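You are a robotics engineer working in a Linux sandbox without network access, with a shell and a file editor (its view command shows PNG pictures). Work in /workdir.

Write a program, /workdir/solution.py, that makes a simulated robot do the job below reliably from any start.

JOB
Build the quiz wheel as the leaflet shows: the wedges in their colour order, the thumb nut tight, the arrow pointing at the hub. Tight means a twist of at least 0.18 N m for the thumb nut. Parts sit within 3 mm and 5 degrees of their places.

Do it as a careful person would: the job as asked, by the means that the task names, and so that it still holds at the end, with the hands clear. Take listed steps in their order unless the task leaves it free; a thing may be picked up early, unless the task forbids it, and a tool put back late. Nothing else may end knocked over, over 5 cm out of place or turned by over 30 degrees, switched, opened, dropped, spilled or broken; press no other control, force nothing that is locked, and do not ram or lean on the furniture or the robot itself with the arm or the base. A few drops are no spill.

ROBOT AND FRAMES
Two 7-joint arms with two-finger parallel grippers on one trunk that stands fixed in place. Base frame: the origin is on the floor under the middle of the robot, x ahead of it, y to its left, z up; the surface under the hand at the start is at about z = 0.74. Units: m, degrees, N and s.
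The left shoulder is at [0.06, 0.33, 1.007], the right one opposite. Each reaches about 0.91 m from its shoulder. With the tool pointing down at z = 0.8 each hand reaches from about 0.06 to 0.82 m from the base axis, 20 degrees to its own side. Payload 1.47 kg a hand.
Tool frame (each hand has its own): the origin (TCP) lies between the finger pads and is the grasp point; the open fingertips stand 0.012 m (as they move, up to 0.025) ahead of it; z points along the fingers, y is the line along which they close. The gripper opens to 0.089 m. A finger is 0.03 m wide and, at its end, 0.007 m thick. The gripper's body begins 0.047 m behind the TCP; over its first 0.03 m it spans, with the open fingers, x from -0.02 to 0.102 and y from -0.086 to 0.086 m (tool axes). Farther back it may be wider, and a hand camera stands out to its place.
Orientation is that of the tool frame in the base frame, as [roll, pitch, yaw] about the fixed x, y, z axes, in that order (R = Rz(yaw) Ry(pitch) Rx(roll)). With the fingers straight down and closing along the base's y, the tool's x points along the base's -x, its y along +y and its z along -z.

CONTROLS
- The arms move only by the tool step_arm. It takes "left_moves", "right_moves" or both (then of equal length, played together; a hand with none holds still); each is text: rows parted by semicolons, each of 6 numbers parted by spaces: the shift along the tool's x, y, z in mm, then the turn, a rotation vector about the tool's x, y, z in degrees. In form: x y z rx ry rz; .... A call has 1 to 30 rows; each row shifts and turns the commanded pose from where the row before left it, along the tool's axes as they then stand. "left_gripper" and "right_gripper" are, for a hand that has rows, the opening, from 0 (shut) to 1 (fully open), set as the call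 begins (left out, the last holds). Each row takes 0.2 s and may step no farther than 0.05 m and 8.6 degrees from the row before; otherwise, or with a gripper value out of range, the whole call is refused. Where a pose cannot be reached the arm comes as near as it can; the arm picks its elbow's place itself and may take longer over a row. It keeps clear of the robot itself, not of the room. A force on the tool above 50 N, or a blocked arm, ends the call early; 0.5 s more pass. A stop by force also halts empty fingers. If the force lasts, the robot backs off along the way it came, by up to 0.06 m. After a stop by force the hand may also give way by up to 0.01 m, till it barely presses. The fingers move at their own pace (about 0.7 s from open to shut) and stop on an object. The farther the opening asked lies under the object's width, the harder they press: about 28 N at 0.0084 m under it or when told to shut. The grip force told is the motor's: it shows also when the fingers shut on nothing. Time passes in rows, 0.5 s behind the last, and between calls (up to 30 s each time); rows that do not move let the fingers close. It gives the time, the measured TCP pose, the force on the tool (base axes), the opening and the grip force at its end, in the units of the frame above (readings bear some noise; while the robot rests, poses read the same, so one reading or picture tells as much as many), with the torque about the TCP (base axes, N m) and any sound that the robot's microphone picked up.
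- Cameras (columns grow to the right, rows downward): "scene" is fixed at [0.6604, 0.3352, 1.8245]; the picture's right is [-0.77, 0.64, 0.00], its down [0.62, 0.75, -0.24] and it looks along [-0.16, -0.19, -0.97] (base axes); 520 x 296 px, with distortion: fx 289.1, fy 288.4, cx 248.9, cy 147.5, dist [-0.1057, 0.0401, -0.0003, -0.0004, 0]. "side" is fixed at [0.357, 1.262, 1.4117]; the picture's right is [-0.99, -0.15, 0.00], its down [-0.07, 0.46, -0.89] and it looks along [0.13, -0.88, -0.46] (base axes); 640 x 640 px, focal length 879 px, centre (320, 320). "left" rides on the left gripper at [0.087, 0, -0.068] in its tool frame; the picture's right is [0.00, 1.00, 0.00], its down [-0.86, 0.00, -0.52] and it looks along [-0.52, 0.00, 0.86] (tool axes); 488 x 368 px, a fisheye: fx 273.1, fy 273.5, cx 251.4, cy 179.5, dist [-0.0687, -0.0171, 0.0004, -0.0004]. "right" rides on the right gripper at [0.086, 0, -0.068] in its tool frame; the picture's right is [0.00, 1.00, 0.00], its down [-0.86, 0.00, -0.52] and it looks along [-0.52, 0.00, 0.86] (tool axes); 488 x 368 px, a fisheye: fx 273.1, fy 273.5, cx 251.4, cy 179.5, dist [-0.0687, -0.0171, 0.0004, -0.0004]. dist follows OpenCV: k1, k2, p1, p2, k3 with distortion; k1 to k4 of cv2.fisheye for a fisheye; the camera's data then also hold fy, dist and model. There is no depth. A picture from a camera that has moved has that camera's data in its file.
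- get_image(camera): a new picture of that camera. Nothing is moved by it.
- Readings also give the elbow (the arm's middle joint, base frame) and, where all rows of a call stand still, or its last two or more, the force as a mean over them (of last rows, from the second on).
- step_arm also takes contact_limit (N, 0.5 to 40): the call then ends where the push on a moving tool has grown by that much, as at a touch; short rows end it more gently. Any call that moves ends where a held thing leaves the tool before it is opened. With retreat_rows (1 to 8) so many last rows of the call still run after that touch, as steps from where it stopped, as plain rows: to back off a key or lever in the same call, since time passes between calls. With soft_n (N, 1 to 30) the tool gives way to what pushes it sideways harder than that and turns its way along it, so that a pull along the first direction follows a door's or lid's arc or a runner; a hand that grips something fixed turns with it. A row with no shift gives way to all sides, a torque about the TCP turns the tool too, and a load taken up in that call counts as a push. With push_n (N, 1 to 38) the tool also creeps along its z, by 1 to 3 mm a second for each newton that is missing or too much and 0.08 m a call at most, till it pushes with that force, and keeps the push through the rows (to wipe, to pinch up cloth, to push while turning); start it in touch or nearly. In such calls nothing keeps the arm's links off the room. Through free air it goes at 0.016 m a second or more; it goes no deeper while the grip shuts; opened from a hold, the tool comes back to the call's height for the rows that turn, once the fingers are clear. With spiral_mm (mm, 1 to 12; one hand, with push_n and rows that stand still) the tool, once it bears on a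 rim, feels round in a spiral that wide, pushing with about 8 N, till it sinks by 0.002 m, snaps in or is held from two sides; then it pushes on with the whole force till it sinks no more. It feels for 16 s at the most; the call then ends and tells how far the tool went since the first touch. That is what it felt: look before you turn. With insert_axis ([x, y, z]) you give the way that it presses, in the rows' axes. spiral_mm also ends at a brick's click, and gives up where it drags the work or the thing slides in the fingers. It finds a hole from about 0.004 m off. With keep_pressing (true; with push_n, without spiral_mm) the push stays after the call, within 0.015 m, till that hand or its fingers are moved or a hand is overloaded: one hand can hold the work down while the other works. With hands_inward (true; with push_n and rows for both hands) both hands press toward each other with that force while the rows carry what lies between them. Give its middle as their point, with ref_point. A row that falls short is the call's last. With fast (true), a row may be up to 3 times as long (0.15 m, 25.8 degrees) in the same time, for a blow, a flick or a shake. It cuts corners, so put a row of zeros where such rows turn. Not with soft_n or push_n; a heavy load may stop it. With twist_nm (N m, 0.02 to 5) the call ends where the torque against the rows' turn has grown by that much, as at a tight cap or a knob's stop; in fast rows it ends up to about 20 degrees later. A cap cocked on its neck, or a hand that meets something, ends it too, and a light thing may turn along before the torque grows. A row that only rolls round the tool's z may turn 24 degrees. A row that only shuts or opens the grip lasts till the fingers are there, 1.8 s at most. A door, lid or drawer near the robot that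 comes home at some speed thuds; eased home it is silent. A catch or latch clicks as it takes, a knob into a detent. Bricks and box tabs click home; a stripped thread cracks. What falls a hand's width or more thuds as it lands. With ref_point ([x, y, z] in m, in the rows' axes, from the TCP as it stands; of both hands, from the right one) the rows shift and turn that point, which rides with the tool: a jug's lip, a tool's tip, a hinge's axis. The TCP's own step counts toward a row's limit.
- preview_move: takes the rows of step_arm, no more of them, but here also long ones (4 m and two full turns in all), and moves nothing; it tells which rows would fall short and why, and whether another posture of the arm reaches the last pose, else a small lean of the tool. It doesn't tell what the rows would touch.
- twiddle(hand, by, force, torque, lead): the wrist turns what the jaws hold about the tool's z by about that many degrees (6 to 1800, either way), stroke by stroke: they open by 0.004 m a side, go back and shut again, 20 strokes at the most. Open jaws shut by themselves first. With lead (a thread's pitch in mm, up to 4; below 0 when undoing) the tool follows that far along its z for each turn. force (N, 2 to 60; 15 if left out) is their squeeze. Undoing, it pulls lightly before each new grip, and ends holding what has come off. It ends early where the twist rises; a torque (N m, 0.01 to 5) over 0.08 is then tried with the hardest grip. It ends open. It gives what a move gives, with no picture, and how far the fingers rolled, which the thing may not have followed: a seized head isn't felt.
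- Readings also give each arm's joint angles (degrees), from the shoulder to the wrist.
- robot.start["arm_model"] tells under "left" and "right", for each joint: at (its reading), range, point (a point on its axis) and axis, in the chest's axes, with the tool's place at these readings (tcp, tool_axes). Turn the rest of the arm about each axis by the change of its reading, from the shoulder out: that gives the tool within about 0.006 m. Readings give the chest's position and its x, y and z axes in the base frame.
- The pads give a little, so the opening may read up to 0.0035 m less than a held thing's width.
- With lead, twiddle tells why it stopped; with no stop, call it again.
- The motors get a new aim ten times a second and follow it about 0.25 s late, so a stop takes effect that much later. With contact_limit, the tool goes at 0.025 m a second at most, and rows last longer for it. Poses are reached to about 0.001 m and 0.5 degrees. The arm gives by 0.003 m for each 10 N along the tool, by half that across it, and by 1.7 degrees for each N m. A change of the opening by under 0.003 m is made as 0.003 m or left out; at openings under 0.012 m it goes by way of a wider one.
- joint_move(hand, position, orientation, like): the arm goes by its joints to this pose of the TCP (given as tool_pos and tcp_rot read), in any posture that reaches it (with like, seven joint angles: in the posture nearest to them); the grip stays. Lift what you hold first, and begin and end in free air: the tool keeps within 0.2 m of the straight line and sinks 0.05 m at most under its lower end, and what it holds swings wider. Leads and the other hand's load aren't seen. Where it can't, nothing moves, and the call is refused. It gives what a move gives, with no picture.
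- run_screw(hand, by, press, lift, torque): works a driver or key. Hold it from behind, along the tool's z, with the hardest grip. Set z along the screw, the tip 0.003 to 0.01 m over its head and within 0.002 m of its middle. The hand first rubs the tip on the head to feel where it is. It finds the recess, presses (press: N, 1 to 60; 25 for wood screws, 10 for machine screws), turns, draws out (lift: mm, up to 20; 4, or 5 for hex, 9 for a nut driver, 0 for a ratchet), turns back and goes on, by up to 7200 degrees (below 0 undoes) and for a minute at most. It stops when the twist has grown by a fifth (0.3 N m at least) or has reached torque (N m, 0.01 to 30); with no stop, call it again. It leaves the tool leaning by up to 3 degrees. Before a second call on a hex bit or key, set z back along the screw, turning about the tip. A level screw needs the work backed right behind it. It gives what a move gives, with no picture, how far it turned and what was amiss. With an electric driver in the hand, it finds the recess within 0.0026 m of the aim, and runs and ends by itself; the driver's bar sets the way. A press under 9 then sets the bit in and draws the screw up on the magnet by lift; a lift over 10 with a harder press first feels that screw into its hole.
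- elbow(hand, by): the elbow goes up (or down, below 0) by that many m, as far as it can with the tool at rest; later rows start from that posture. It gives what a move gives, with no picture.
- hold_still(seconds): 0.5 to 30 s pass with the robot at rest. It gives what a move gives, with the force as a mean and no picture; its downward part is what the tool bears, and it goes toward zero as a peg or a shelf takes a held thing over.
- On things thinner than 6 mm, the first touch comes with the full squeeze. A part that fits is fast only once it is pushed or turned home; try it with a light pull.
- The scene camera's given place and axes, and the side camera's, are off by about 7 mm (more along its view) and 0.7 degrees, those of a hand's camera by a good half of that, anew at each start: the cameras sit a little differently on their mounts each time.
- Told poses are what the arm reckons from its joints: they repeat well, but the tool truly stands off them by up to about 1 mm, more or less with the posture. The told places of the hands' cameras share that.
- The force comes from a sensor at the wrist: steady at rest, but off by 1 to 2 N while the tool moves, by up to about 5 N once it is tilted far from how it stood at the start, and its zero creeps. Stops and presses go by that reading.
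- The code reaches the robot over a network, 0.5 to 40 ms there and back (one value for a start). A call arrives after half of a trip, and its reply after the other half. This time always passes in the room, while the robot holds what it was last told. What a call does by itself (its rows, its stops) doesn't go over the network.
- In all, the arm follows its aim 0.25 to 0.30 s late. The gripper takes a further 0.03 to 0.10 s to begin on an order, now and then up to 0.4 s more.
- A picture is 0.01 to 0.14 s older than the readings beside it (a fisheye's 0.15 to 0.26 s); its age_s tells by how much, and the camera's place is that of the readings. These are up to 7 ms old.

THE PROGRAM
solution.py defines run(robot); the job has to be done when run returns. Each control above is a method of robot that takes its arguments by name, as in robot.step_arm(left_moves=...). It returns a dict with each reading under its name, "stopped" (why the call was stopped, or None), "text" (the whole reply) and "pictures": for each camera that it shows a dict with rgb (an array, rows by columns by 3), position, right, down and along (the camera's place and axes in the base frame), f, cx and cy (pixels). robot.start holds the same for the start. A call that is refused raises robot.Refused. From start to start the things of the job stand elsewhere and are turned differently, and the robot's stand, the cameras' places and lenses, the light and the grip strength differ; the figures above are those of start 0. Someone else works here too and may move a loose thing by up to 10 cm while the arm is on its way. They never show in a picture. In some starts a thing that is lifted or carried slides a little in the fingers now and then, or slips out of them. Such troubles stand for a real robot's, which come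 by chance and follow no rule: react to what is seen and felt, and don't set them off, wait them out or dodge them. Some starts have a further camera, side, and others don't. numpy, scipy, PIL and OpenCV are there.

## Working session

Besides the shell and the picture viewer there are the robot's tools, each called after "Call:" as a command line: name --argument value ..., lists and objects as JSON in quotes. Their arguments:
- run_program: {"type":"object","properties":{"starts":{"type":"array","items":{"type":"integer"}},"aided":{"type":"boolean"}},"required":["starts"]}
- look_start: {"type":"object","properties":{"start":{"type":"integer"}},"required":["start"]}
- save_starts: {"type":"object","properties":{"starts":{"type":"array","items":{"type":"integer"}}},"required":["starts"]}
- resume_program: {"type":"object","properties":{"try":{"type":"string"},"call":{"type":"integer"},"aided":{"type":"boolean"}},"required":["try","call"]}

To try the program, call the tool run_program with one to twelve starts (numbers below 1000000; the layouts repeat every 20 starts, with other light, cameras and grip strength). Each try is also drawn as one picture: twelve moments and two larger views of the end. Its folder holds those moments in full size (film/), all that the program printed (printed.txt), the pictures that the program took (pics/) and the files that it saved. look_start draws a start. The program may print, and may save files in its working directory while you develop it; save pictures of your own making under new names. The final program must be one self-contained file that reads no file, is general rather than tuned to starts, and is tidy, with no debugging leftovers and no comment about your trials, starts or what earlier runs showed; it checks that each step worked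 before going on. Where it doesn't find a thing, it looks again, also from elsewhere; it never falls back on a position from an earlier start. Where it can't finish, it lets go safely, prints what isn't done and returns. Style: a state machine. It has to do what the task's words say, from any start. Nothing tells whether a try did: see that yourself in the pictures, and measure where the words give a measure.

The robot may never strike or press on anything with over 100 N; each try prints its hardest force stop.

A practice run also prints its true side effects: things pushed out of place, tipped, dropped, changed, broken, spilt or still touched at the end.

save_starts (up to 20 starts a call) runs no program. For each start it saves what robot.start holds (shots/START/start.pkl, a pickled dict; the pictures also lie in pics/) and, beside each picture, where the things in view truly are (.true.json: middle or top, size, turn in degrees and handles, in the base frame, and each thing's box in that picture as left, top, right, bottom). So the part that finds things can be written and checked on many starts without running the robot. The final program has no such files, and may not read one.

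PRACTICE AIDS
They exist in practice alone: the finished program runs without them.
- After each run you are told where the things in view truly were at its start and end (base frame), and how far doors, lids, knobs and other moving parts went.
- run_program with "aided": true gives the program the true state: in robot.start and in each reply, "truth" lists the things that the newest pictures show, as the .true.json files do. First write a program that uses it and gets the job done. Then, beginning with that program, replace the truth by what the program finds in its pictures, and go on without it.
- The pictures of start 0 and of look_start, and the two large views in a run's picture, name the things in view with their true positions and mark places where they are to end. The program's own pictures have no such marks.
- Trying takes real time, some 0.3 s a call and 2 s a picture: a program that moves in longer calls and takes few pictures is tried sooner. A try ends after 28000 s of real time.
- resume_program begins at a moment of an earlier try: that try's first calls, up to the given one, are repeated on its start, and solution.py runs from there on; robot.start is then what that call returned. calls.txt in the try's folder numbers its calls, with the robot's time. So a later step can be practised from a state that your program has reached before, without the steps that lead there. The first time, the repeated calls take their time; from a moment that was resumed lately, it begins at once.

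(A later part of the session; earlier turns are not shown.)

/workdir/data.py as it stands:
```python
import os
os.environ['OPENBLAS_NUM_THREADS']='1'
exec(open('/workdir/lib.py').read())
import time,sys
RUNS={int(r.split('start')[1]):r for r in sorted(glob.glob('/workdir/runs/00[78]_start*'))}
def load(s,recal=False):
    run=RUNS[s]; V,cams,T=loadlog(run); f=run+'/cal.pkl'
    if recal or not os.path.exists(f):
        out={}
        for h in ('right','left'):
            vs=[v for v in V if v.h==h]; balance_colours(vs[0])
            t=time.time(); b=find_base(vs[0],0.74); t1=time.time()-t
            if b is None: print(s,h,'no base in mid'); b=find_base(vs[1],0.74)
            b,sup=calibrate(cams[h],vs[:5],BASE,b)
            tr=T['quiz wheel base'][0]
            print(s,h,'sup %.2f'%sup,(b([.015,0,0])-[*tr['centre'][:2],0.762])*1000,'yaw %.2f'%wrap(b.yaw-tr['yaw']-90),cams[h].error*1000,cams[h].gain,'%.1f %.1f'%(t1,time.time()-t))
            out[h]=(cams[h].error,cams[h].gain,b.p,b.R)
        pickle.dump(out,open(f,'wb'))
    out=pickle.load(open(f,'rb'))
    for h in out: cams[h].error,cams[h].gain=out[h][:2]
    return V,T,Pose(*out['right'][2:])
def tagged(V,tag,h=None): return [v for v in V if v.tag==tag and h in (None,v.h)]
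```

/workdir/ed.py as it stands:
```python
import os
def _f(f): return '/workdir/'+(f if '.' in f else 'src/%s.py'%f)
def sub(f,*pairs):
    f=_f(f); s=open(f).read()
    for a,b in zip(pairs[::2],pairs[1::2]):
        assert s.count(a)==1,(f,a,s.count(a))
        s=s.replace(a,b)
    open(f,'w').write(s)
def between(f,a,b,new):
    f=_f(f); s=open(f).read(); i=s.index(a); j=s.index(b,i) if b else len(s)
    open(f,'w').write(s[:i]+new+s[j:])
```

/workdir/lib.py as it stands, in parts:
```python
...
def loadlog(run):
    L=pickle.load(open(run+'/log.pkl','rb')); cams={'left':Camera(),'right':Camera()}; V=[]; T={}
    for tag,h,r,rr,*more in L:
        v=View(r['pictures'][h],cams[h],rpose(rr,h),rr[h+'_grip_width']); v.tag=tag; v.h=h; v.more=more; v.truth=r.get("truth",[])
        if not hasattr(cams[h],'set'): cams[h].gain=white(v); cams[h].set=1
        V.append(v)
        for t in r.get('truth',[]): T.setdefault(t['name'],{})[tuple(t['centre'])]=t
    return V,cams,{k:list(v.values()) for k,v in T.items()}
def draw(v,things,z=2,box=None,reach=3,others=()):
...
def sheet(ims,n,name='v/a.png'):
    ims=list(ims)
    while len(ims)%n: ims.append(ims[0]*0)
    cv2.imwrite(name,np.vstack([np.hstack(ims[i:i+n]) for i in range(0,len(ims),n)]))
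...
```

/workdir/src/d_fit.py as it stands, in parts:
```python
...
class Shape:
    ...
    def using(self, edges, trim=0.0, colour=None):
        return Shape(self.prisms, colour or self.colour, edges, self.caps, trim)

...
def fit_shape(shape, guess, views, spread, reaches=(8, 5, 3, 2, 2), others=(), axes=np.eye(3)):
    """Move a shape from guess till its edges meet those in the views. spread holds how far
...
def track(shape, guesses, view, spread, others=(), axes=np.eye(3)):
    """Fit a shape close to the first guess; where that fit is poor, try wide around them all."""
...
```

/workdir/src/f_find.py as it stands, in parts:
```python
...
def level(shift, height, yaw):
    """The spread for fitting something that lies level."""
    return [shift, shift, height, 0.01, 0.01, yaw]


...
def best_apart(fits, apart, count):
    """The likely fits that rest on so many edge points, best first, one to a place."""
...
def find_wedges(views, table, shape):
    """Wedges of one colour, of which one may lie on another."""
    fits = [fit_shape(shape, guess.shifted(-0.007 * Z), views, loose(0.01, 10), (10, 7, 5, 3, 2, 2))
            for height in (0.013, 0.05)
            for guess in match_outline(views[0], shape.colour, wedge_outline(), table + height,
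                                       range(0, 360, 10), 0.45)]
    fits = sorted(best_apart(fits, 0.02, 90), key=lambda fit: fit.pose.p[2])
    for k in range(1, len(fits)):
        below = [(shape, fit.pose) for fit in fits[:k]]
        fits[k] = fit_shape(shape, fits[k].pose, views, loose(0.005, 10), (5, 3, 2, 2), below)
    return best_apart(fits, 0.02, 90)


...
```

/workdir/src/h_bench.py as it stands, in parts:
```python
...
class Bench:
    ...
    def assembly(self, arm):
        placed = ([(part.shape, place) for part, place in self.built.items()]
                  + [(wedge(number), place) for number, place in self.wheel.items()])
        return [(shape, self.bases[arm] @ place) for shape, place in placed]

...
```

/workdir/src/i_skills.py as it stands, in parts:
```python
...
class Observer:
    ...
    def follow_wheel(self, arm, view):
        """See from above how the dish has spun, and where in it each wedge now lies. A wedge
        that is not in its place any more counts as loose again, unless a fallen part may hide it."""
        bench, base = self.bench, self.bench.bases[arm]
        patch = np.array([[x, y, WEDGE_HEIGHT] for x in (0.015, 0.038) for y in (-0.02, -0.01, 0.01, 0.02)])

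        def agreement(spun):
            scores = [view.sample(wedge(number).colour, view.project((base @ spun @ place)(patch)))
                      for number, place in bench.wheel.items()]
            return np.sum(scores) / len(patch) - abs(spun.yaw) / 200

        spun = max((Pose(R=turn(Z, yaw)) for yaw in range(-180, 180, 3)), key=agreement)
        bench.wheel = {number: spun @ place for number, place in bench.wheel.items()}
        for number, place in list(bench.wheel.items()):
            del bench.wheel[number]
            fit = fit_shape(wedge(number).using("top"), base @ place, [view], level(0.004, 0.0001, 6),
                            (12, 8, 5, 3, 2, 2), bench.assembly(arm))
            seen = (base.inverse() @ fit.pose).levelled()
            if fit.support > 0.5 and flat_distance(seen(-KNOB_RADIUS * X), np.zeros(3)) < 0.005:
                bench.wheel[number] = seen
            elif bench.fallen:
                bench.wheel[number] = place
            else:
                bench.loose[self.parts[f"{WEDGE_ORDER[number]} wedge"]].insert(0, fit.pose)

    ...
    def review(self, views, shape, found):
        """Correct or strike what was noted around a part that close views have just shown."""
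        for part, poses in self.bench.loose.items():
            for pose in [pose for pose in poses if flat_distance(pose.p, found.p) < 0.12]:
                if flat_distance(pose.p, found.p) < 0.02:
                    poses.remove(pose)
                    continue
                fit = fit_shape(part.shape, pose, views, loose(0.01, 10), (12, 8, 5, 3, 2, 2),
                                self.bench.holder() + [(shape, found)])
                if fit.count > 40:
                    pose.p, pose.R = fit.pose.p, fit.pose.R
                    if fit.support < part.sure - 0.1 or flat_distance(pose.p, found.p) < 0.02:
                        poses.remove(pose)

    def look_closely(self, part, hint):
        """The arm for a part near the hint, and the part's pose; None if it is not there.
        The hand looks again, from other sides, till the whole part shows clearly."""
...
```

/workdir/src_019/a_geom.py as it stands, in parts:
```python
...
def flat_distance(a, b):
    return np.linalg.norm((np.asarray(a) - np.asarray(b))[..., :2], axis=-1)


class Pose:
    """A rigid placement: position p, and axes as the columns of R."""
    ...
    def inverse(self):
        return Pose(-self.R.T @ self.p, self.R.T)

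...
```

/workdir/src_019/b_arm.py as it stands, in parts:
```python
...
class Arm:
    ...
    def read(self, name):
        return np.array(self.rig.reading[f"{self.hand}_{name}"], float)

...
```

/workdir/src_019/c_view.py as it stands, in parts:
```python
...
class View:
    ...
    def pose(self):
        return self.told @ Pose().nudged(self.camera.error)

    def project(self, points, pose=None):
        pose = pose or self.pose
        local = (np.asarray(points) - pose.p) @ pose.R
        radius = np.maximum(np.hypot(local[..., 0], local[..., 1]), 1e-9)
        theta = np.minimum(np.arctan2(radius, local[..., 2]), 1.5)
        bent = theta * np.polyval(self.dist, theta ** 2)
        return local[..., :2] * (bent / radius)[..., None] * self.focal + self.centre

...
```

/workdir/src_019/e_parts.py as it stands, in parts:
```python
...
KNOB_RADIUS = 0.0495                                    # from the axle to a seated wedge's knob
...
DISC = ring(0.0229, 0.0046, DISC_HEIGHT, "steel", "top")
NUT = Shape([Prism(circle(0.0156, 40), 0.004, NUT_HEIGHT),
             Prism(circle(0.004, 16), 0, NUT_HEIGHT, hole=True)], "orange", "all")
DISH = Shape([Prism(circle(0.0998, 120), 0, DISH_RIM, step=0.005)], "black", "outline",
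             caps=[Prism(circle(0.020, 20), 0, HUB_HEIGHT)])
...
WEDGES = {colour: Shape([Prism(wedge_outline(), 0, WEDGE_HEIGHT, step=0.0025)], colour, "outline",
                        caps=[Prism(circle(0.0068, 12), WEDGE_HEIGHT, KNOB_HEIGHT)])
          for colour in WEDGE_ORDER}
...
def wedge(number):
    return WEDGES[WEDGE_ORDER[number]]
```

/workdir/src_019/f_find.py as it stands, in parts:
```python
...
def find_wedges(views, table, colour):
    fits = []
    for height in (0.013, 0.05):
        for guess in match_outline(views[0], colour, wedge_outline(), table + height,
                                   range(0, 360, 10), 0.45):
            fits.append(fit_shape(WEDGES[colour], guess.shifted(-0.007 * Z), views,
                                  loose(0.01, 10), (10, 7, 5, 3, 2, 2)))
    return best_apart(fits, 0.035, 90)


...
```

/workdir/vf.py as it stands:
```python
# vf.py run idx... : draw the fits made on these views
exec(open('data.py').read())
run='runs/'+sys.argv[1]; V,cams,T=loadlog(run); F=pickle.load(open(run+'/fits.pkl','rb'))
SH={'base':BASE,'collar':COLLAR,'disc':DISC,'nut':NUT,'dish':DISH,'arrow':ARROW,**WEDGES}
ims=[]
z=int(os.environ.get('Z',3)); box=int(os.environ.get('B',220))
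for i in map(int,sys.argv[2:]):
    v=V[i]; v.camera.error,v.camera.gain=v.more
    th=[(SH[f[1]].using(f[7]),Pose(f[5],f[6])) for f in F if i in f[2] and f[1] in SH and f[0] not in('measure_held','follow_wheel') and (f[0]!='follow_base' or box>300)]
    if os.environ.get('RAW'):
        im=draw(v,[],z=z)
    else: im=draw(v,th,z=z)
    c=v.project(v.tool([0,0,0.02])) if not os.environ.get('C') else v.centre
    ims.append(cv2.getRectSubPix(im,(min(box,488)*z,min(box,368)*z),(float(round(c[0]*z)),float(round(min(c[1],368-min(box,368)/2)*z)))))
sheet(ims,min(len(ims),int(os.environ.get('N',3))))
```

```bash
cd /workdir && cat sm.py | head -30; python3 sm.py 022 | cut -c1-260
```

```text
# sm.py RUNPREFIX : short summary of traces
import sys,glob,re
for run in sorted(glob.glob('runs/%s*'%sys.argv[1]),key=lambda r:int(r.split('start')[1])):
    try: L=open(run+'/trace.txt').read().replace('array','').replace('np.float64','').split('\n')
    except: continue
    out=[]; st=''; ov=0; lc=0
    for l in L:
        if l.startswith('STATE'): st=l.split()[1][:3]
        elif l.startswith('SETBACK'): out.append('!%s:%s'%(st,' '.join(l.split()[2:])[:46]))
        elif 'spiral_mm' in l: out.append('spiral@'+st)
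        elif l.startswith('  feel_top'): out.append('%s%s'%(st,l.split()[-1]))
        elif 'fit check' in l: out.append('chk '+' '.join(l.split()[3:]).replace('moved ',''))
        elif "'contact_limit': 3.5" in l: out.append('pull:'+('Y' if 'touch' in l else 'N'))
        elif 'twist_nm' in l: out.append('T'+re.search(r'T \[.*?, .*?, (.*?)\]',l).group(1))
        elif 'fingers rolled' in l: out.append('r'+re.search(r'rolled: (-?\d+)',l).group(1))
        elif l.startswith('  overlook'): ov+=1
        elif l.startswith('  look_closely') and 'None' in l: lc+=1
        elif 'Traceback' in l: out.append('CRASH')
        elif l.startswith('  measure_held'):
            m=re.findall(r'\[(.*?)\]',l); v=[float(x) for x in m[0].split(',')]; a=[float(x) for x in m[-1].split(',')]
            if max(map(abs,v))>3 or max(map(abs,a))>5: out.append('slid@%s%s%s'%(st,v,a))
        elif 'fit measure_held' in l and float(l.split()[4])<0.55 and int(l.split()[5][1:])>45: out.append('lo@%s%s'%(l.split()[2],l.split()[4]))
    print(run[5:],'ov%d lc%d'%(ov,lc),' '.join(out)[:900])
022_start120 ov60 lc56 SUR-3.2 SUR-9.4 COL0.2 DIS0.4 DIS1.2 pull:Y TIG8.1 r1090 r900 r182 T-0.24 TIG1.2 lo@arrow0.51 slid@ARR[0.5, 0.2, 3.1][0.1, -3.1, -0.4] slid@ARR[-0.6, 1.1, -0.8][-0.4, 1.0, 8.9] !DIS:the disc is nowhere in view !DIS:the disc is nowhere in
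022_start121 ov5 lc0 SUR-2.8 SUR2.3 COL0.3 DIS0.4 DIS1.1 pull:Y TIG8.4 r1060 r900 r84 T-0.25 TIG1.2 chk sup 0.78 n202 [ 0. -0.4 0.9] [-0.1 -1.7 -0.2]
022_start122 ov4 lc0 SUR1.4 SUR-0.1 !SUR:the views of the base do not agree SUR-0.0 SUR-0.3 COL0.2 DIS0.2 slid@WED[-0.4, -0.5, 4.3][0.6, 2.9, 2.3] DIS1.2 pull:Y TIG8.3 r1060 r900 r83 T-0.3 TIG1.4 !ARR:the arrow had to be moved before it can be gri chk sup 0.72
022_start123 ov7 lc1 SUR0.1 SUR3.4 COL0.4 slid@DIS[-0.7, 0.2, -3.1][-0.5, -2.7, -0.7] DIS0.3 !WED:the yellow wedge is not where it was !WED:the blue wedge slipped out of the fingers DIS1.2 pull:Y TIG8.5 r1060 r900 r83 T-0.27 TIG1.4 slid@ARR[-5.1, 0.1, 2.4][-0.
022_start126 ov2 lc0 SUR-1.0 SUR2.6 COL-0.1 DIS0.2 DIS1.1 pull:Y TIG8.1 r1090 r900 r183 T-0.08 TIG1.1 chk sup 0.81 n204 [-0.2 -1.4 1.4] [-1.3 -1.4 -0.2]
022_start129 ov3 lc0 SUR2.3 SUR2.2 !SUR:the views of the base do not agree SUR0.0 SUR0.7 COL0.3 DIS0.3 DIS1.3 pull:Y TIG8.4 r1090 r900 r83 T-0.13 TIG1.5 chk sup 0.73 n191 [-1.3 -0.4 1.1] [-0.3 -0.1 -0.4]
022_start131 ov5 lc1 SUR4.4 SUR6.3 COL-0.0 DIS0.2 !WED:there is no way to grip the blue wedge as it l !WED:there is no way to grip the blue wedge as it l !WED:there is no way to grip the blue wedge as it l !WED:there is no way to grip the blue wedge as it l !W
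022_start134 ov3 lc1 SUR9.9 SUR-1.8 COL0.3 DIS-0.0 DIS1.2 pull:Y TIG8.6 r1060 r930 r62 T-0.1 TIG1.4 chk sup 0.80 n207 [-1.5 3.5 2.1] [ 2.1 -0.4 0.3]
022_start136 ov4 lc0 SUR-6.0 SUR-1.5 COL0.2 DIS0.2 DIS1.2 pull:Y TIG8.3 r1050 r900 r109 T-0.19 TIG1.3 chk sup 0.79 n192 [-0.8 -0.1 0.9] [ 0.4 -0.3 0.2]
022_start137 ov3 lc0 SUR2.9 SUR-1.8 COL0.2 DIS0.2 !WED:the yellow wedge slipped out of the fingers DIS1.1 pull:Y TIG8.4 r1090 r900 r84 T-0.06 TIG1.4 slid@ARR[-5.4, -0.1, 2.1][0.0, -5.0, -0.2] chk sup 0.86 n183 [-0.4 0.6 1.6] [-0.2 0.2 -0.2]
022_start138 ov3 lc0 SUR2.9 SUR-1.5 COL-0.0 DIS0.2 !WED:there is no way to grip the yellow wedge as it DIS1.3 pull:Y TIG8.4 r1060 r900 r84 T-0.27 TIG1.2 chk sup 0.73 n206 [-1.7 1.1 0.5] [ 1.5 -0.3 0.3]
022_start139 ov6 lc1 SUR6.0 SUR-9.8 COL0.1 DIS0.2 DIS1.3 pull:Y TIG8.2 r1050 r900 r109 T-0.29 TIG1.3 chk sup 0.73 n204 [-1. -0.3 1.2] [ 0.4 -0.5 -0.2]
```

```bash
cd /workdir && grep -h "fit follow_wheel" runs/022_*/trace.txt runs/019_*/trace.txt | awk '{print $3,$5}' | sort | uniq -c | sort -k3 | head -24 | tr '\n' ';'; echo; sed -n 345,356p runs/022_start120/trace.txt | cut -c1-260; sed -n 590,596p runs/022_start120/calls.txt | cut -c1-200; B=300 Z=3 N=2 C=1 RAW=1 python3 vf.py 022_start120 105 113
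```

```text
      1 yellow 0.37;      1 yellow 0.55;      1 yellow 0.71;      1 yellow 0.72;      1 yellow 0.74;
  take call 580 cpu 0.1 ('arrow', 0.0295, array([ 0.4,  0. , -0.1]))
  let_go arrow [-136.2 -192.    98.2] yaw 87.8 tilt 42.0 F [-0.1 -0.9 -1.1] call 580
   look #104 left
   fit measure_held arrow sup 0.91 n129 moved [-2.1 -0.7  0.7] [-0.4 -1.  -8.9]
  measure_held call 587 cpu 0.0 (array([-0.6,  1.1, -0.8]), array([-0.4,  1. ,  8.9]), 0.0295)
   fit follow_base group2 sup 0.89 n182 moved [-0.4 -1.   0. ] [ 0.   0.  -0.1]
   call 591 step_arm left {'contact_limit': 4} -> row 14 (left): touch [672.3  46.5 825.3] F [0.1, 0.6, 0.2] T [-0.11, 0.01, 0.02] w 0.0295 t 1108.5
   call 592 step_arm left {'push_n': 15} ->  [674.2  46.  824.7] F [-2.7, 2.4, 15.6] T [0.0, 0.19, -0.02] w 0.0295 t 1110.0
  let_go arrow [123.3  -0.8 -17.7] yaw -180.0 tilt 0.3 F [-2.7  2.4 15.6] call 592
   SHORT call 594 left 1 from [674.6  46.  844.7] yaw 11.1 tilt 179.0 goal [674.6  46.  844.7] yaw 11.1 tilt 179.0 at [673.   46.7 832.9] yaw 11.1 tilt 179.0 joints [173.1, -70.7, -110.2, 60.4, -62.3, 83.7, 59.4] F [0.0, 0.8, -0.3] 
STATE CHECK call 595 t 1113.7
   look #105 left
590 1105.2 s step_arm
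591 1108.5 s step_arm
592 1110.0 s step_arm
593 1111.8 s step_arm
594 1112.8 s step_arm
595 1113.7 s step_arm
596 1114.8 s step_arm
```

View /workdir/v/a.png

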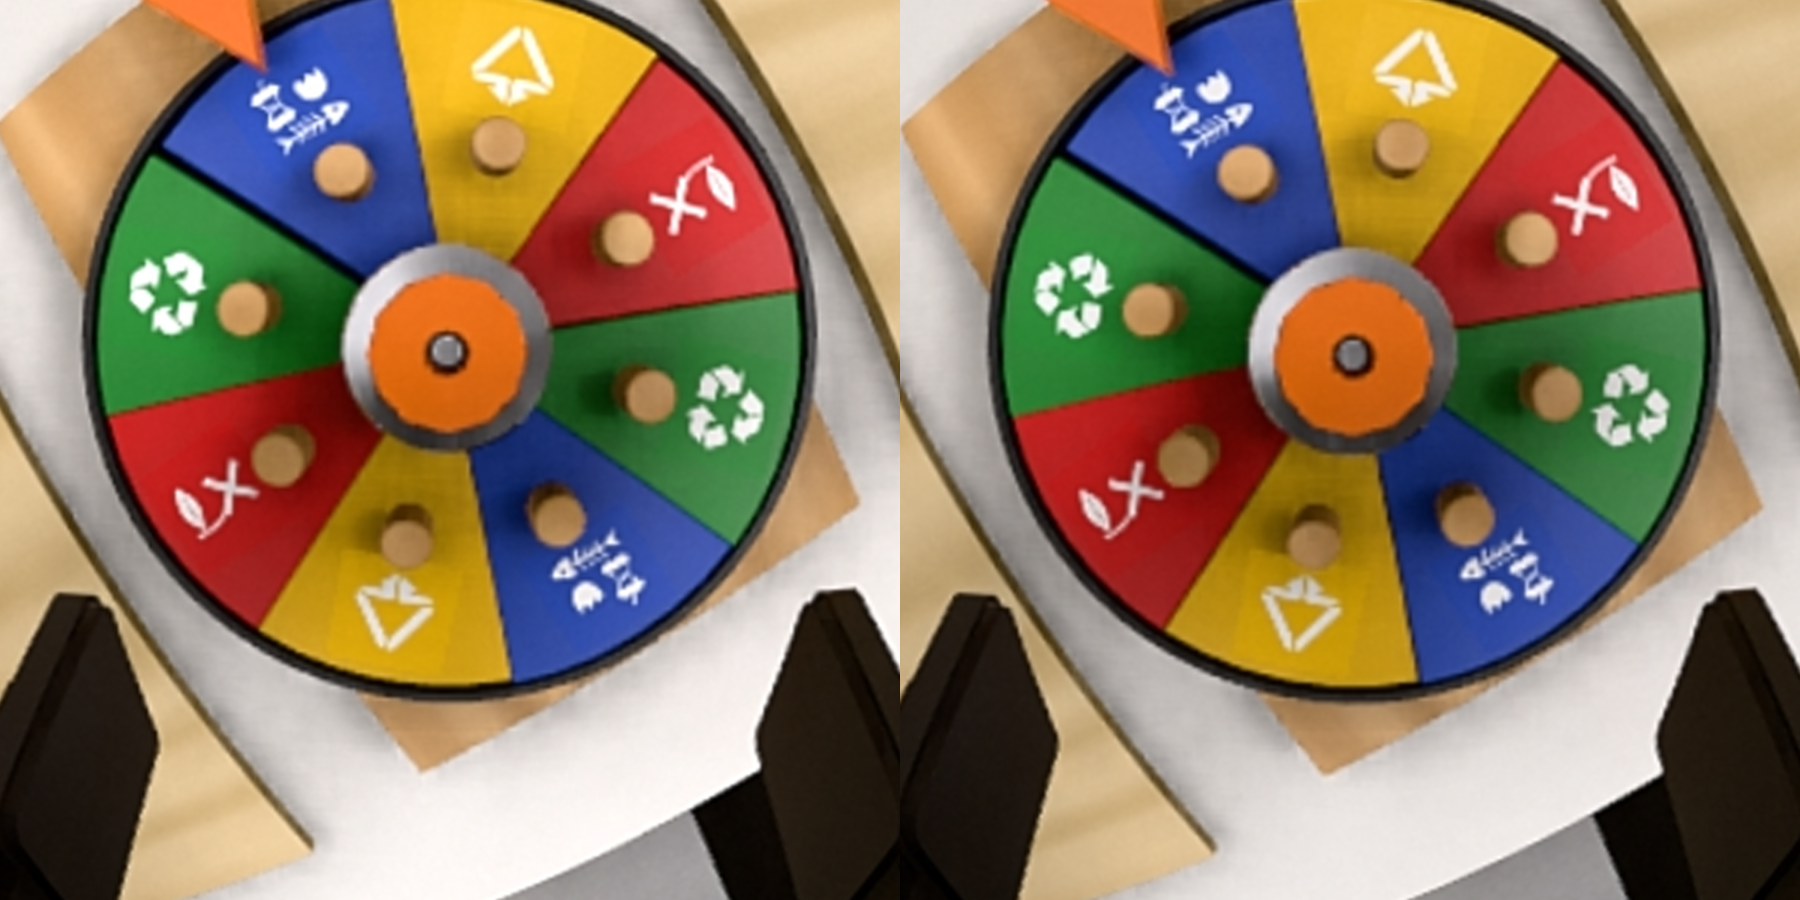

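```bash
cd /workdir && cat > t43.py <<'EOF'
import json,glob,numpy as np
for s in range(20):
    T={}
    for f in glob.glob(f'shots/{s}/pics/*.true.json'):
        d=json.load(open(f)); d=d if isinstance(d,list) else d.get('things',d)
        for t in d: T.setdefault(t['name'],[]).append(t)
    g=lambda n:T.get(n,[None])[0]
    l,b,pb,wb=g('quiz wheel leaflet'),g('quiz wheel base'),g('wheel parts board'),g('wedge board')
    if s==0: print(l)
    c=lambda t:np.array(t['centre'])
    far=max((t for n in T if n.endswith('wedge') for t in T[n]),key=lambda t:t['centre'][0])
    print(s,'base',c(b)[:2],'leaf-base',l and np.round(c(l)-c(b),3)[:2],l and l['yaw'],l and l.get('size'),'leaf-pboard',l and pb and np.round(c(l)-c(pb),3)[:2],'farwedge-base',np.round(c(far)-c(b),3)[:2])
EOF
python3 t43.py | cut -c1-220; grep -h SHORT runs/022_*/trace.txt | awk '$5>2' | cut -c1-330 | head -5
```

```text
None
0 base [0.564 0.043] leaf-base None None None leaf-pboard None farwedge-base [0.121 0.152]
1 base [0.458 0.106] leaf-base None None None leaf-pboard None farwedge-base [0.142 0.296]
2 base [ 0.529 -0.085] leaf-base None None None leaf-pboard None farwedge-base [0.077 0.263]
3 base [ 0.516 -0.058] leaf-base None None None leaf-pboard None farwedge-base [0.15  0.204]
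4 base [ 0.57  -0.005] leaf-base None None None leaf-pboard None farwedge-base [0.163 0.285]
5 base [ 0.477 -0.014] leaf-base None None None leaf-pboard None farwedge-base [0.114 0.295]
6 base [ 0.503 -0.003] leaf-base None None None leaf-pboard None farwedge-base [0.097 0.281]
7 base [0.539 0.005] leaf-base None None None leaf-pboard None farwedge-base [0.128 0.156]
8 base [0.587 0.067] leaf-base None None None leaf-pboard None farwedge-base [0.12  0.271]
9 base [ 0.497 -0.066] leaf-base None None None leaf-pboard None farwedge-base [0.125 0.299]
10 base [0.435 0.031] leaf-base [ 0.318 -0.001] -88.0 [0.42, 0.193, 0.265] leaf-pboard None farwedge-base [0.097 0.176]
11 base [ 0.571 -0.001] leaf-base None None None leaf-pboard None farwedge-base [0.174 0.292]
12 base [ 0.376 -0.06 ] leaf-base None None None leaf-pboard None farwedge-base [0.135 0.18 ]
13 base [0.415 0.048] leaf-base None None None leaf-pboard None farwedge-base [0.102 0.269]
14 base [0.51  0.048] leaf-base None None None leaf-pboard None farwedge-base [0.118 0.192]
15 base [0.562 0.001] leaf-base None None None leaf-pboard None farwedge-base [0.117 0.158]
16 base [0.379 0.08 ] leaf-base [0.352 0.025] -90.0 [0.42, 0.193, 0.265] leaf-pboard None farwedge-base [0.147 0.195]
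17 base [0.545 0.048] leaf-base None None None leaf-pboard None farwedge-base [0.127 0.305]
18 base [0.436 0.04 ] leaf-base [0.287 0.074] -82.0 [0.42, 0.193, 0.265] leaf-pboard None farwedge-base [0.094 0.193]
19 base [ 0.415 -0.052] leaf-base None None None leaf-pboard None farwedge-base [0.119 0.157]
```

```bash
cd /workdir && cat > t44.py <<'EOF'
import pickle,glob,numpy as np
seen={}
for r in sorted(glob.glob('runs/02[2]*')+glob.glob('runs/018*')):
    s=int(r.split('start')[1])%20
    if s in seen: continue
    T={}
    for e in pickle.load(open(r+'/log.pkl','rb')):
        for t in e[2].get('truth',[]): T.setdefault(t['name'],t)
    if 'quiz wheel leaflet' not in T: print(s,'none'); continue
    seen[s]=1; c=lambda n:np.array(T[n]['centre']); l='quiz wheel leaflet'
    S=pickle.load(open(r+'/snap.pkl','rb')); m=[v['middle'] for v in S.values() if v['middle']][-1]
    print(s,'leaf',c(l)[:2],'yaw',T[l]['yaw'],'-middle',np.round(c(l)-m,3)[:2],'-pboard',np.round(c(l)-c('wheel parts board'),3)[:2],'-wboard',np.round(c(l)-c('wedge board'),3)[:2])
EOF
python3 t44.py | sort -n
```

```text
0 leaf [0.891 0.175] yaw -95.0 -middle [0.327 0.133] -pboard [0.311 0.416] -wboard [ 0.331 -0.163]
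1 leaf [0.802 0.163] yaw -79.0 -middle [0.343 0.058] -pboard [0.354 0.353] -wboard [ 0.342 -0.225]
2 leaf [ 0.837 -0.078] yaw -76.0 -middle [0.308 0.008] -pboard [0.333 0.305] -wboard [ 0.329 -0.258]
3 leaf [0.908 0.   ] yaw -86.0 -middle [0.392 0.058] -pboard [0.353 0.346] -wboard [ 0.348 -0.237]
4 leaf [ 0.916 -0.027] yaw -84.0 -middle [ 0.346 -0.022] -pboard [0.306 0.265] -wboard [ 0.3   -0.316]
5 leaf [ 0.776 -0.016] yaw -77.0 -middle [ 0.299 -0.001] -pboard [0.313 0.269] -wboard [ 0.328 -0.3  ]
6 leaf [ 0.854 -0.046] yaw -93.0 -middle [ 0.352 -0.043] -pboard [0.344 0.246] -wboard [ 0.351 -0.331]
7 leaf [ 0.895 -0.071] yaw -100.0 -middle [ 0.355 -0.075] -pboard [0.336 0.212] -wboard [ 0.34  -0.348]
8 leaf [ 0.926 -0.019] yaw -90.0 -middle [ 0.338 -0.086] -pboard [0.316 0.223] -wboard [ 0.316 -0.357]
9 leaf [ 0.869 -0.079] yaw -97.0 -middle [ 0.332 -0.027] -pboard [0.361 0.271] -wboard [ 0.344 -0.316]
10 leaf [0.753 0.03 ] yaw -88.0 -middle [ 0.318 -0.001] -pboard [0.343 0.28 ] -wboard [ 0.34 -0.3 ]
11 leaf [ 0.96  -0.004] yaw -94.0 -middle [ 0.389 -0.004] -pboard [0.35  0.288] -wboard [ 0.35  -0.292]
12 leaf [ 0.735 -0.05 ] yaw -92.0 -middle [0.359 0.01 ] -pboard [0.322 0.293] -wboard [ 0.325 -0.288]
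13 leaf [0.765 0.108] yaw -93.0 -middle [0.351 0.06 ] -pboard [0.346 0.352] -wboard [ 0.369 -0.229]
14 leaf [0.863 0.116] yaw -75.0 -middle [0.354 0.068] -pboard [0.362 0.341] -wboard [ 0.335 -0.221]
15 leaf [ 0.911 -0.044] yaw -96.0 -middle [ 0.348 -0.044] -pboard [0.351 0.248] -wboard [ 0.351 -0.332]
16 leaf [0.731 0.105] yaw -90.0 -middle [0.351 0.025] -pboard [0.321 0.297] -wboard [ 0.321 -0.283]
17 leaf [0.886 0.088] yaw -79.0 -middle [0.343 0.041] -pboard [0.319 0.322] -wboard [ 0.326 -0.25 ]
18 leaf [0.723 0.114] yaw -82.0 -middle [0.287 0.074] -pboard [0.313 0.356] -wboard [ 0.313 -0.224]
19 leaf [ 0.767 -0.006] yaw -88.0 -middle [0.352 0.046] -pboard [0.367 0.315] -wboard [ 0.357 -0.244]
```

```bash
cd /workdir && grep -n -B7 -A12 "plan_grip SETBACK" runs/022_start138/trace.txt | cut -c1-250 | sed 's/array//g'; grep -n "overlook" runs/022_start138/trace.txt | sed 's/array//g' | cut -c1-600; echo; grep -n -B8 -A3 "take SETBACK" runs/022_start123/trace.txt | cut -c1-200| sed 's/array//g'
```

```text
203-   look #60 left
204-   look #61 left
205-   look #62 left
206-   look #63 left
207-   fit review yellow sup 0.15 n27 moved [ 4.   2.2 -0.6] [-2.8  1.8 -0.9]
208-   fit review blue sup 0.00 n204 moved [0. 0. 0.] [0. 0. 0.]
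209-  look_closely call 350 cpu 4.8 ('yellow wedge', '[526.3 241.  747.4] yaw -68.5 tilt 0.6')
210:  plan_grip SETBACK there is no way to grip the yellow wedge as it lies
211-SETBACK WEDGES there is no way to grip the yellow wedge as it lies
212-   look #64 left
213-   fit follow_base group2 sup 0.93 n266 moved [-0.  -0.1  0.1] [-0.  0.  0.]
214-  follow_wheel call 355 cpu 0.6 {0: '-1.7/1.6', 1: '-1.7/0.9', 2: '-1.8/0.7', 3: '-1.7/0.8', 4: '-1.3/1.5', 5: '-0.8/0.4'}
215-STATE WEDGES call 355 t 589.6
216-   look #65 left
217-   look #66 left
218-   look #67 left
219-   look #68 left
220-   fit review yellow sup 0.19 n86 moved [ 1.   2.  -6.6] [-5.  -0.6  5.5]
221-  look_closely call 374 cpu 3.2 ('yellow wedge', '[526.4 241.  746.9] yaw -68.3 tilt 1.8')
222-  plan_grip call 374 cpu 0.1 ('round', 'cost 0.0 lean 2 roll -38 open 27')
16:  overlook call 28 cpu 8.6 (([ 376., -250.,  740.]), '[ 410.1 -243.1  751.7] yaw -0.1 tilt 0.0', {'collar': [([493., -79., 746.])], 'dish': [([ 450., -243.,  751.])], 'disc': [([ 292., -202.,  751.]), ([413.,  40., 791.]), ([485., -82., 749.])], 'nut': [([ 270., -322.,  752.])], 'arrow': [([ 298., -406.,  797.])]})
29:  overlook call 55 cpu 12.2 (([376., 330., 740.]), '[ 410.1 -243.1  751.7] yaw -0.1 tilt 0.0', {'green wedge': [([303., 335., 747.]), ([331., 485., 748.]), ([322., 352., 737.])], 'red wedge': [([327., 196., 750.]), ([450., 438., 747.])], 'yellow wedge': [([402., 238., 750.]), ([528., 242., 749.]), ([550., 218., 743.])], 'blue wedge': [([499., 338., 747.]), ([401., 338., 747.]), ([529., 324., 736.])]})
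326:  overlook call 531 cpu 4.9 (([ 376., -250.,  740.]), '[ 409.9 -242.8  751.1] yaw -0.1 tilt 0.0', {'arrow': [([ 265., -422.,  745.]), ([421.,   2., 855.])]})

123-STATE WEDGES call 211 t 353.9
124-   look #40 left
125-   look #41 left
126-   fit review yellow sup 0.40 n64 moved [-4.1  1.3 -4.5] [ 1.2 10.9 -1.6]
127-  look_closely call 220 cpu 2.0 ('yellow wedge', '[559.5 136.8 747.3] yaw 1.7 tilt 1.4')
128-  plan_grip call 220 cpu 0.8 ('round', 'cost 0.4 lean 1 roll -37 open 27')
129-   look #42 left
130-   fit take yellow sup 0.00 n88 moved [0. 0. 0.] [0. 0. 0.]
131:  take SETBACK the yellow wedge is not where it was
132-SETBACK WEDGES the yellow wedge is not where it was
133-   look #43 left
134-   fit follow_base group2 sup 0.89 n269 moved [0.  0.1 0.1] [ 0.  0. -0.]
```

```bash
cd /workdir && cat > e.py <<'EOF'
from ed import *
sub('f_find','sorted(best_apart(fits, 0.02, 90), key','sorted(best_apart(fits, 0.035, 90), key','    return best_apart(fits, 0.02, 90)','    return best_apart(fits, 0.035, 90)')
sub('i_skills','''                if fit.count > 40:
                    pose.p, pose.R = fit.pose.p, fit.pose.R
                    if fit.support < part.sure - 0.1 or flat_distance(pose.p, found.p) < 0.02:
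                        poses.remove(pose)
''','''                if fit.count > 40:
                    pose.p, pose.R = fit.pose.p, fit.pose.R
                    if fit.support < part.sure - 0.1 or flat_distance(pose.p, found.p) < 0.02:
                        poses.remove(pose)
                elif flat_distance(pose.p, found.p) < 0.05:
                    poses.remove(pose)
''',
'''            fit = fit_shape(wedge(number).using("top"), base @ place, [view], level(0.004, 0.0001, 6),
                            (12, 8, 5, 3, 2, 2), bench.assembly(arm))
''','''            fit = track(wedge(number).using("top"), [base @ place], view, level(0.002, 0.0001, 3),
                        bench.assembly(arm))
''')
EOF
python3 e.py; cat > t45.py <<'EOF'
exec(open('data.py').read())
from collections import defaultdict
for run in sys.argv[1:]:
    V,cams,T=loadlog('runs/'+run); F=pickle.load(open('runs/'+run+'/fits.pkl','rb'))
    G=defaultdict(list); B={}
    for f in F:
        if f[0]=='follow_wheel': G[f[2][0]].append(f)
        if f[0]=='follow_base' and f[1]=='base': B[f[2][0]]=Pose(f[5],f[6])
    res=[]
    for i,fs in list(G.items())[:16]:
        v=V[i]; v.camera.error,v.camera.gain=v.more; b=B[i]
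        tr={t['name']:t for t in v.truth}
        extra=[(DISH,b@Pose(.012*Z))]+[(s,b@Pose(h*Z)) for s,n,h in((DISC,'hub disc',.0425),(NUT,'thumb nut',.0515)) if n in tr and tr[n]['centre'][2]>.8]
        for f in fs:
            oth=extra+[(WEDGES[g[1]],Pose(g[3],g[4])) for g in fs if g is not f]; sh=WEDGES[f[1]].using('top'); g=Pose(f[3],f[4])
            a=fit_shape(sh,g,[v],level(.004,.0001,6),(12,8,5,3,2,2),oth); n=track(sh,[g],v,level(.002,.0001,3),oth)
            off=lambda p:flat_distance((b.inverse()@p)(-KNOB_RADIUS*X),np.zeros(3))*1000
            res.append((a.support,n.support,off(a.pose),off(n.pose),flat_distance(a.pose.p,n.pose.p)*1000))
            if min(a.support,n.support)<.7: print(run,i,f[1],np.array(res[-1]))
    res=np.array(res); print(run,len(res),'min',res.min(0),'max',res.max(0))
EOF
python3 t45.py 022_start120 022_start139 022_start123 022_start137
```

```text
022_start120 82 yellow [0.37 0.46 5.35 0.65 2.35]
022_start120 97 min [0.37 0.46 0.38 0.38 0.  ] max [1.   1.   5.35 2.61 2.76]
022_start139 68 min [0.84 0.82 0.26 0.24 0.  ] max [1.   1.   2.23 2.2  0.63]
022_start123 77 min [0.71 0.71 0.3  0.53 0.  ] max [1.   1.   2.88 2.86 2.68]
022_start137 74 min [0.85 0.91 0.17 0.18 0.  ] max [1.   1.   3.08 3.25 2.67]
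```

```bash
cd /workdir && grep -n -A4 "look #82 " runs/022_start120/trace.txt | cut -c1-250; cat > t46.py <<'EOF'
exec(open('data.py').read())
run='022_start120'; V,cams,T=loadlog('runs/'+run); F=pickle.load(open('runs/'+run+'/fits.pkl','rb'))
ims=[]
for i in (82,105):
    v=V[i]; v.camera.error,v.camera.gain=v.more
    b=[Pose(f[5],f[6]) for f in F if f[0]=='follow_base' and f[1]=='base' and f[2]==[i]][0]
    fs=[f for f in F if f[0]=='follow_wheel' and f[2]==[i]]
    off=lambda p:(b.inverse()@p)(-KNOB_RADIUS*X)[:2]*1000
    print(i,v.h,[(f[1],off(Pose(f[3],f[4])).round(1).tolist(),off(Pose(f[5],f[6])).round(1).tolist()) for f in fs])
    im=draw(v,[(WEDGES[f[1]].using('top'),Pose(f[5],f[6])) for f in fs if f[1]=='yellow'],z=3)
    ims.append(cv2.getRectSubPix(im,(840,840),tuple(float(x) for x in v.project(b([0,0,.03]))*3)))
sheet(ims,2)
EOF
python3 t46.py
```

```text
269:   look #82 right
270-   fit follow_base group2 sup 0.87 n266 moved [-0.1 -0.4  0.1] [-0.  0. -0.]
271-   fit follow_wheel yellow sup 0.37 n59 moved [-1.6  0.4  0. ] [ 0.  -0.   6.1]
272-  follow_wheel call 458 cpu 0.6 {0: '0.9/-0.7', 1: '0.7/-0.2', 3: '-0.5/1.3', 4: '-1.1/2.3', 5: '-1.3/0.6', 6: '-1.1/1.6', 7: '-1.2/1.9'}
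273-   call 460 step_arm right {'contact_limit': 4} -> row 14 (right): touch [549.1  42.5 838.9] F [-0.2, -0.8, 0.9] T [0.06, 0.01, 0.0] w 0.0183 t 731.3
82 right [('green', [-0.8, -0.1], [-0.7, 0.1]), ('red', [-0.7, 1.8], [-0.1, -0.9]), ('yellow', [0.8, 0.2], [3.0, 4.4]), ('blue', [0.3, 1.5], [0.0, 1.1]), ('green', [-0.7, 2.0], [-1.1, 1.7]), ('red', [-1.4, -1.1], [-0.5, 0.5]), ('yellow', [-1.4, -0.5], [-0.9, -1.1]), ('blue', [-1.6, -1.5], [-1.1, -1.6])]
105 left [('green', [-1.1, -0.2], [-0.8, -0.3]), ('red', [-0.9, 1.6], [0.3, -0.9]), ('blue', [0.1, 1.1], [0.4, 1.0]), ('green', [-0.8, 1.8], [-2.6, 0.6]), ('red', [-1.4, -1.3], [-1.2, -1.2]), ('yellow', [-1.6, -0.7], [-1.4, -0.7]), ('blue', [-1.7, -1.6], [-1.6, -1.7])]
```

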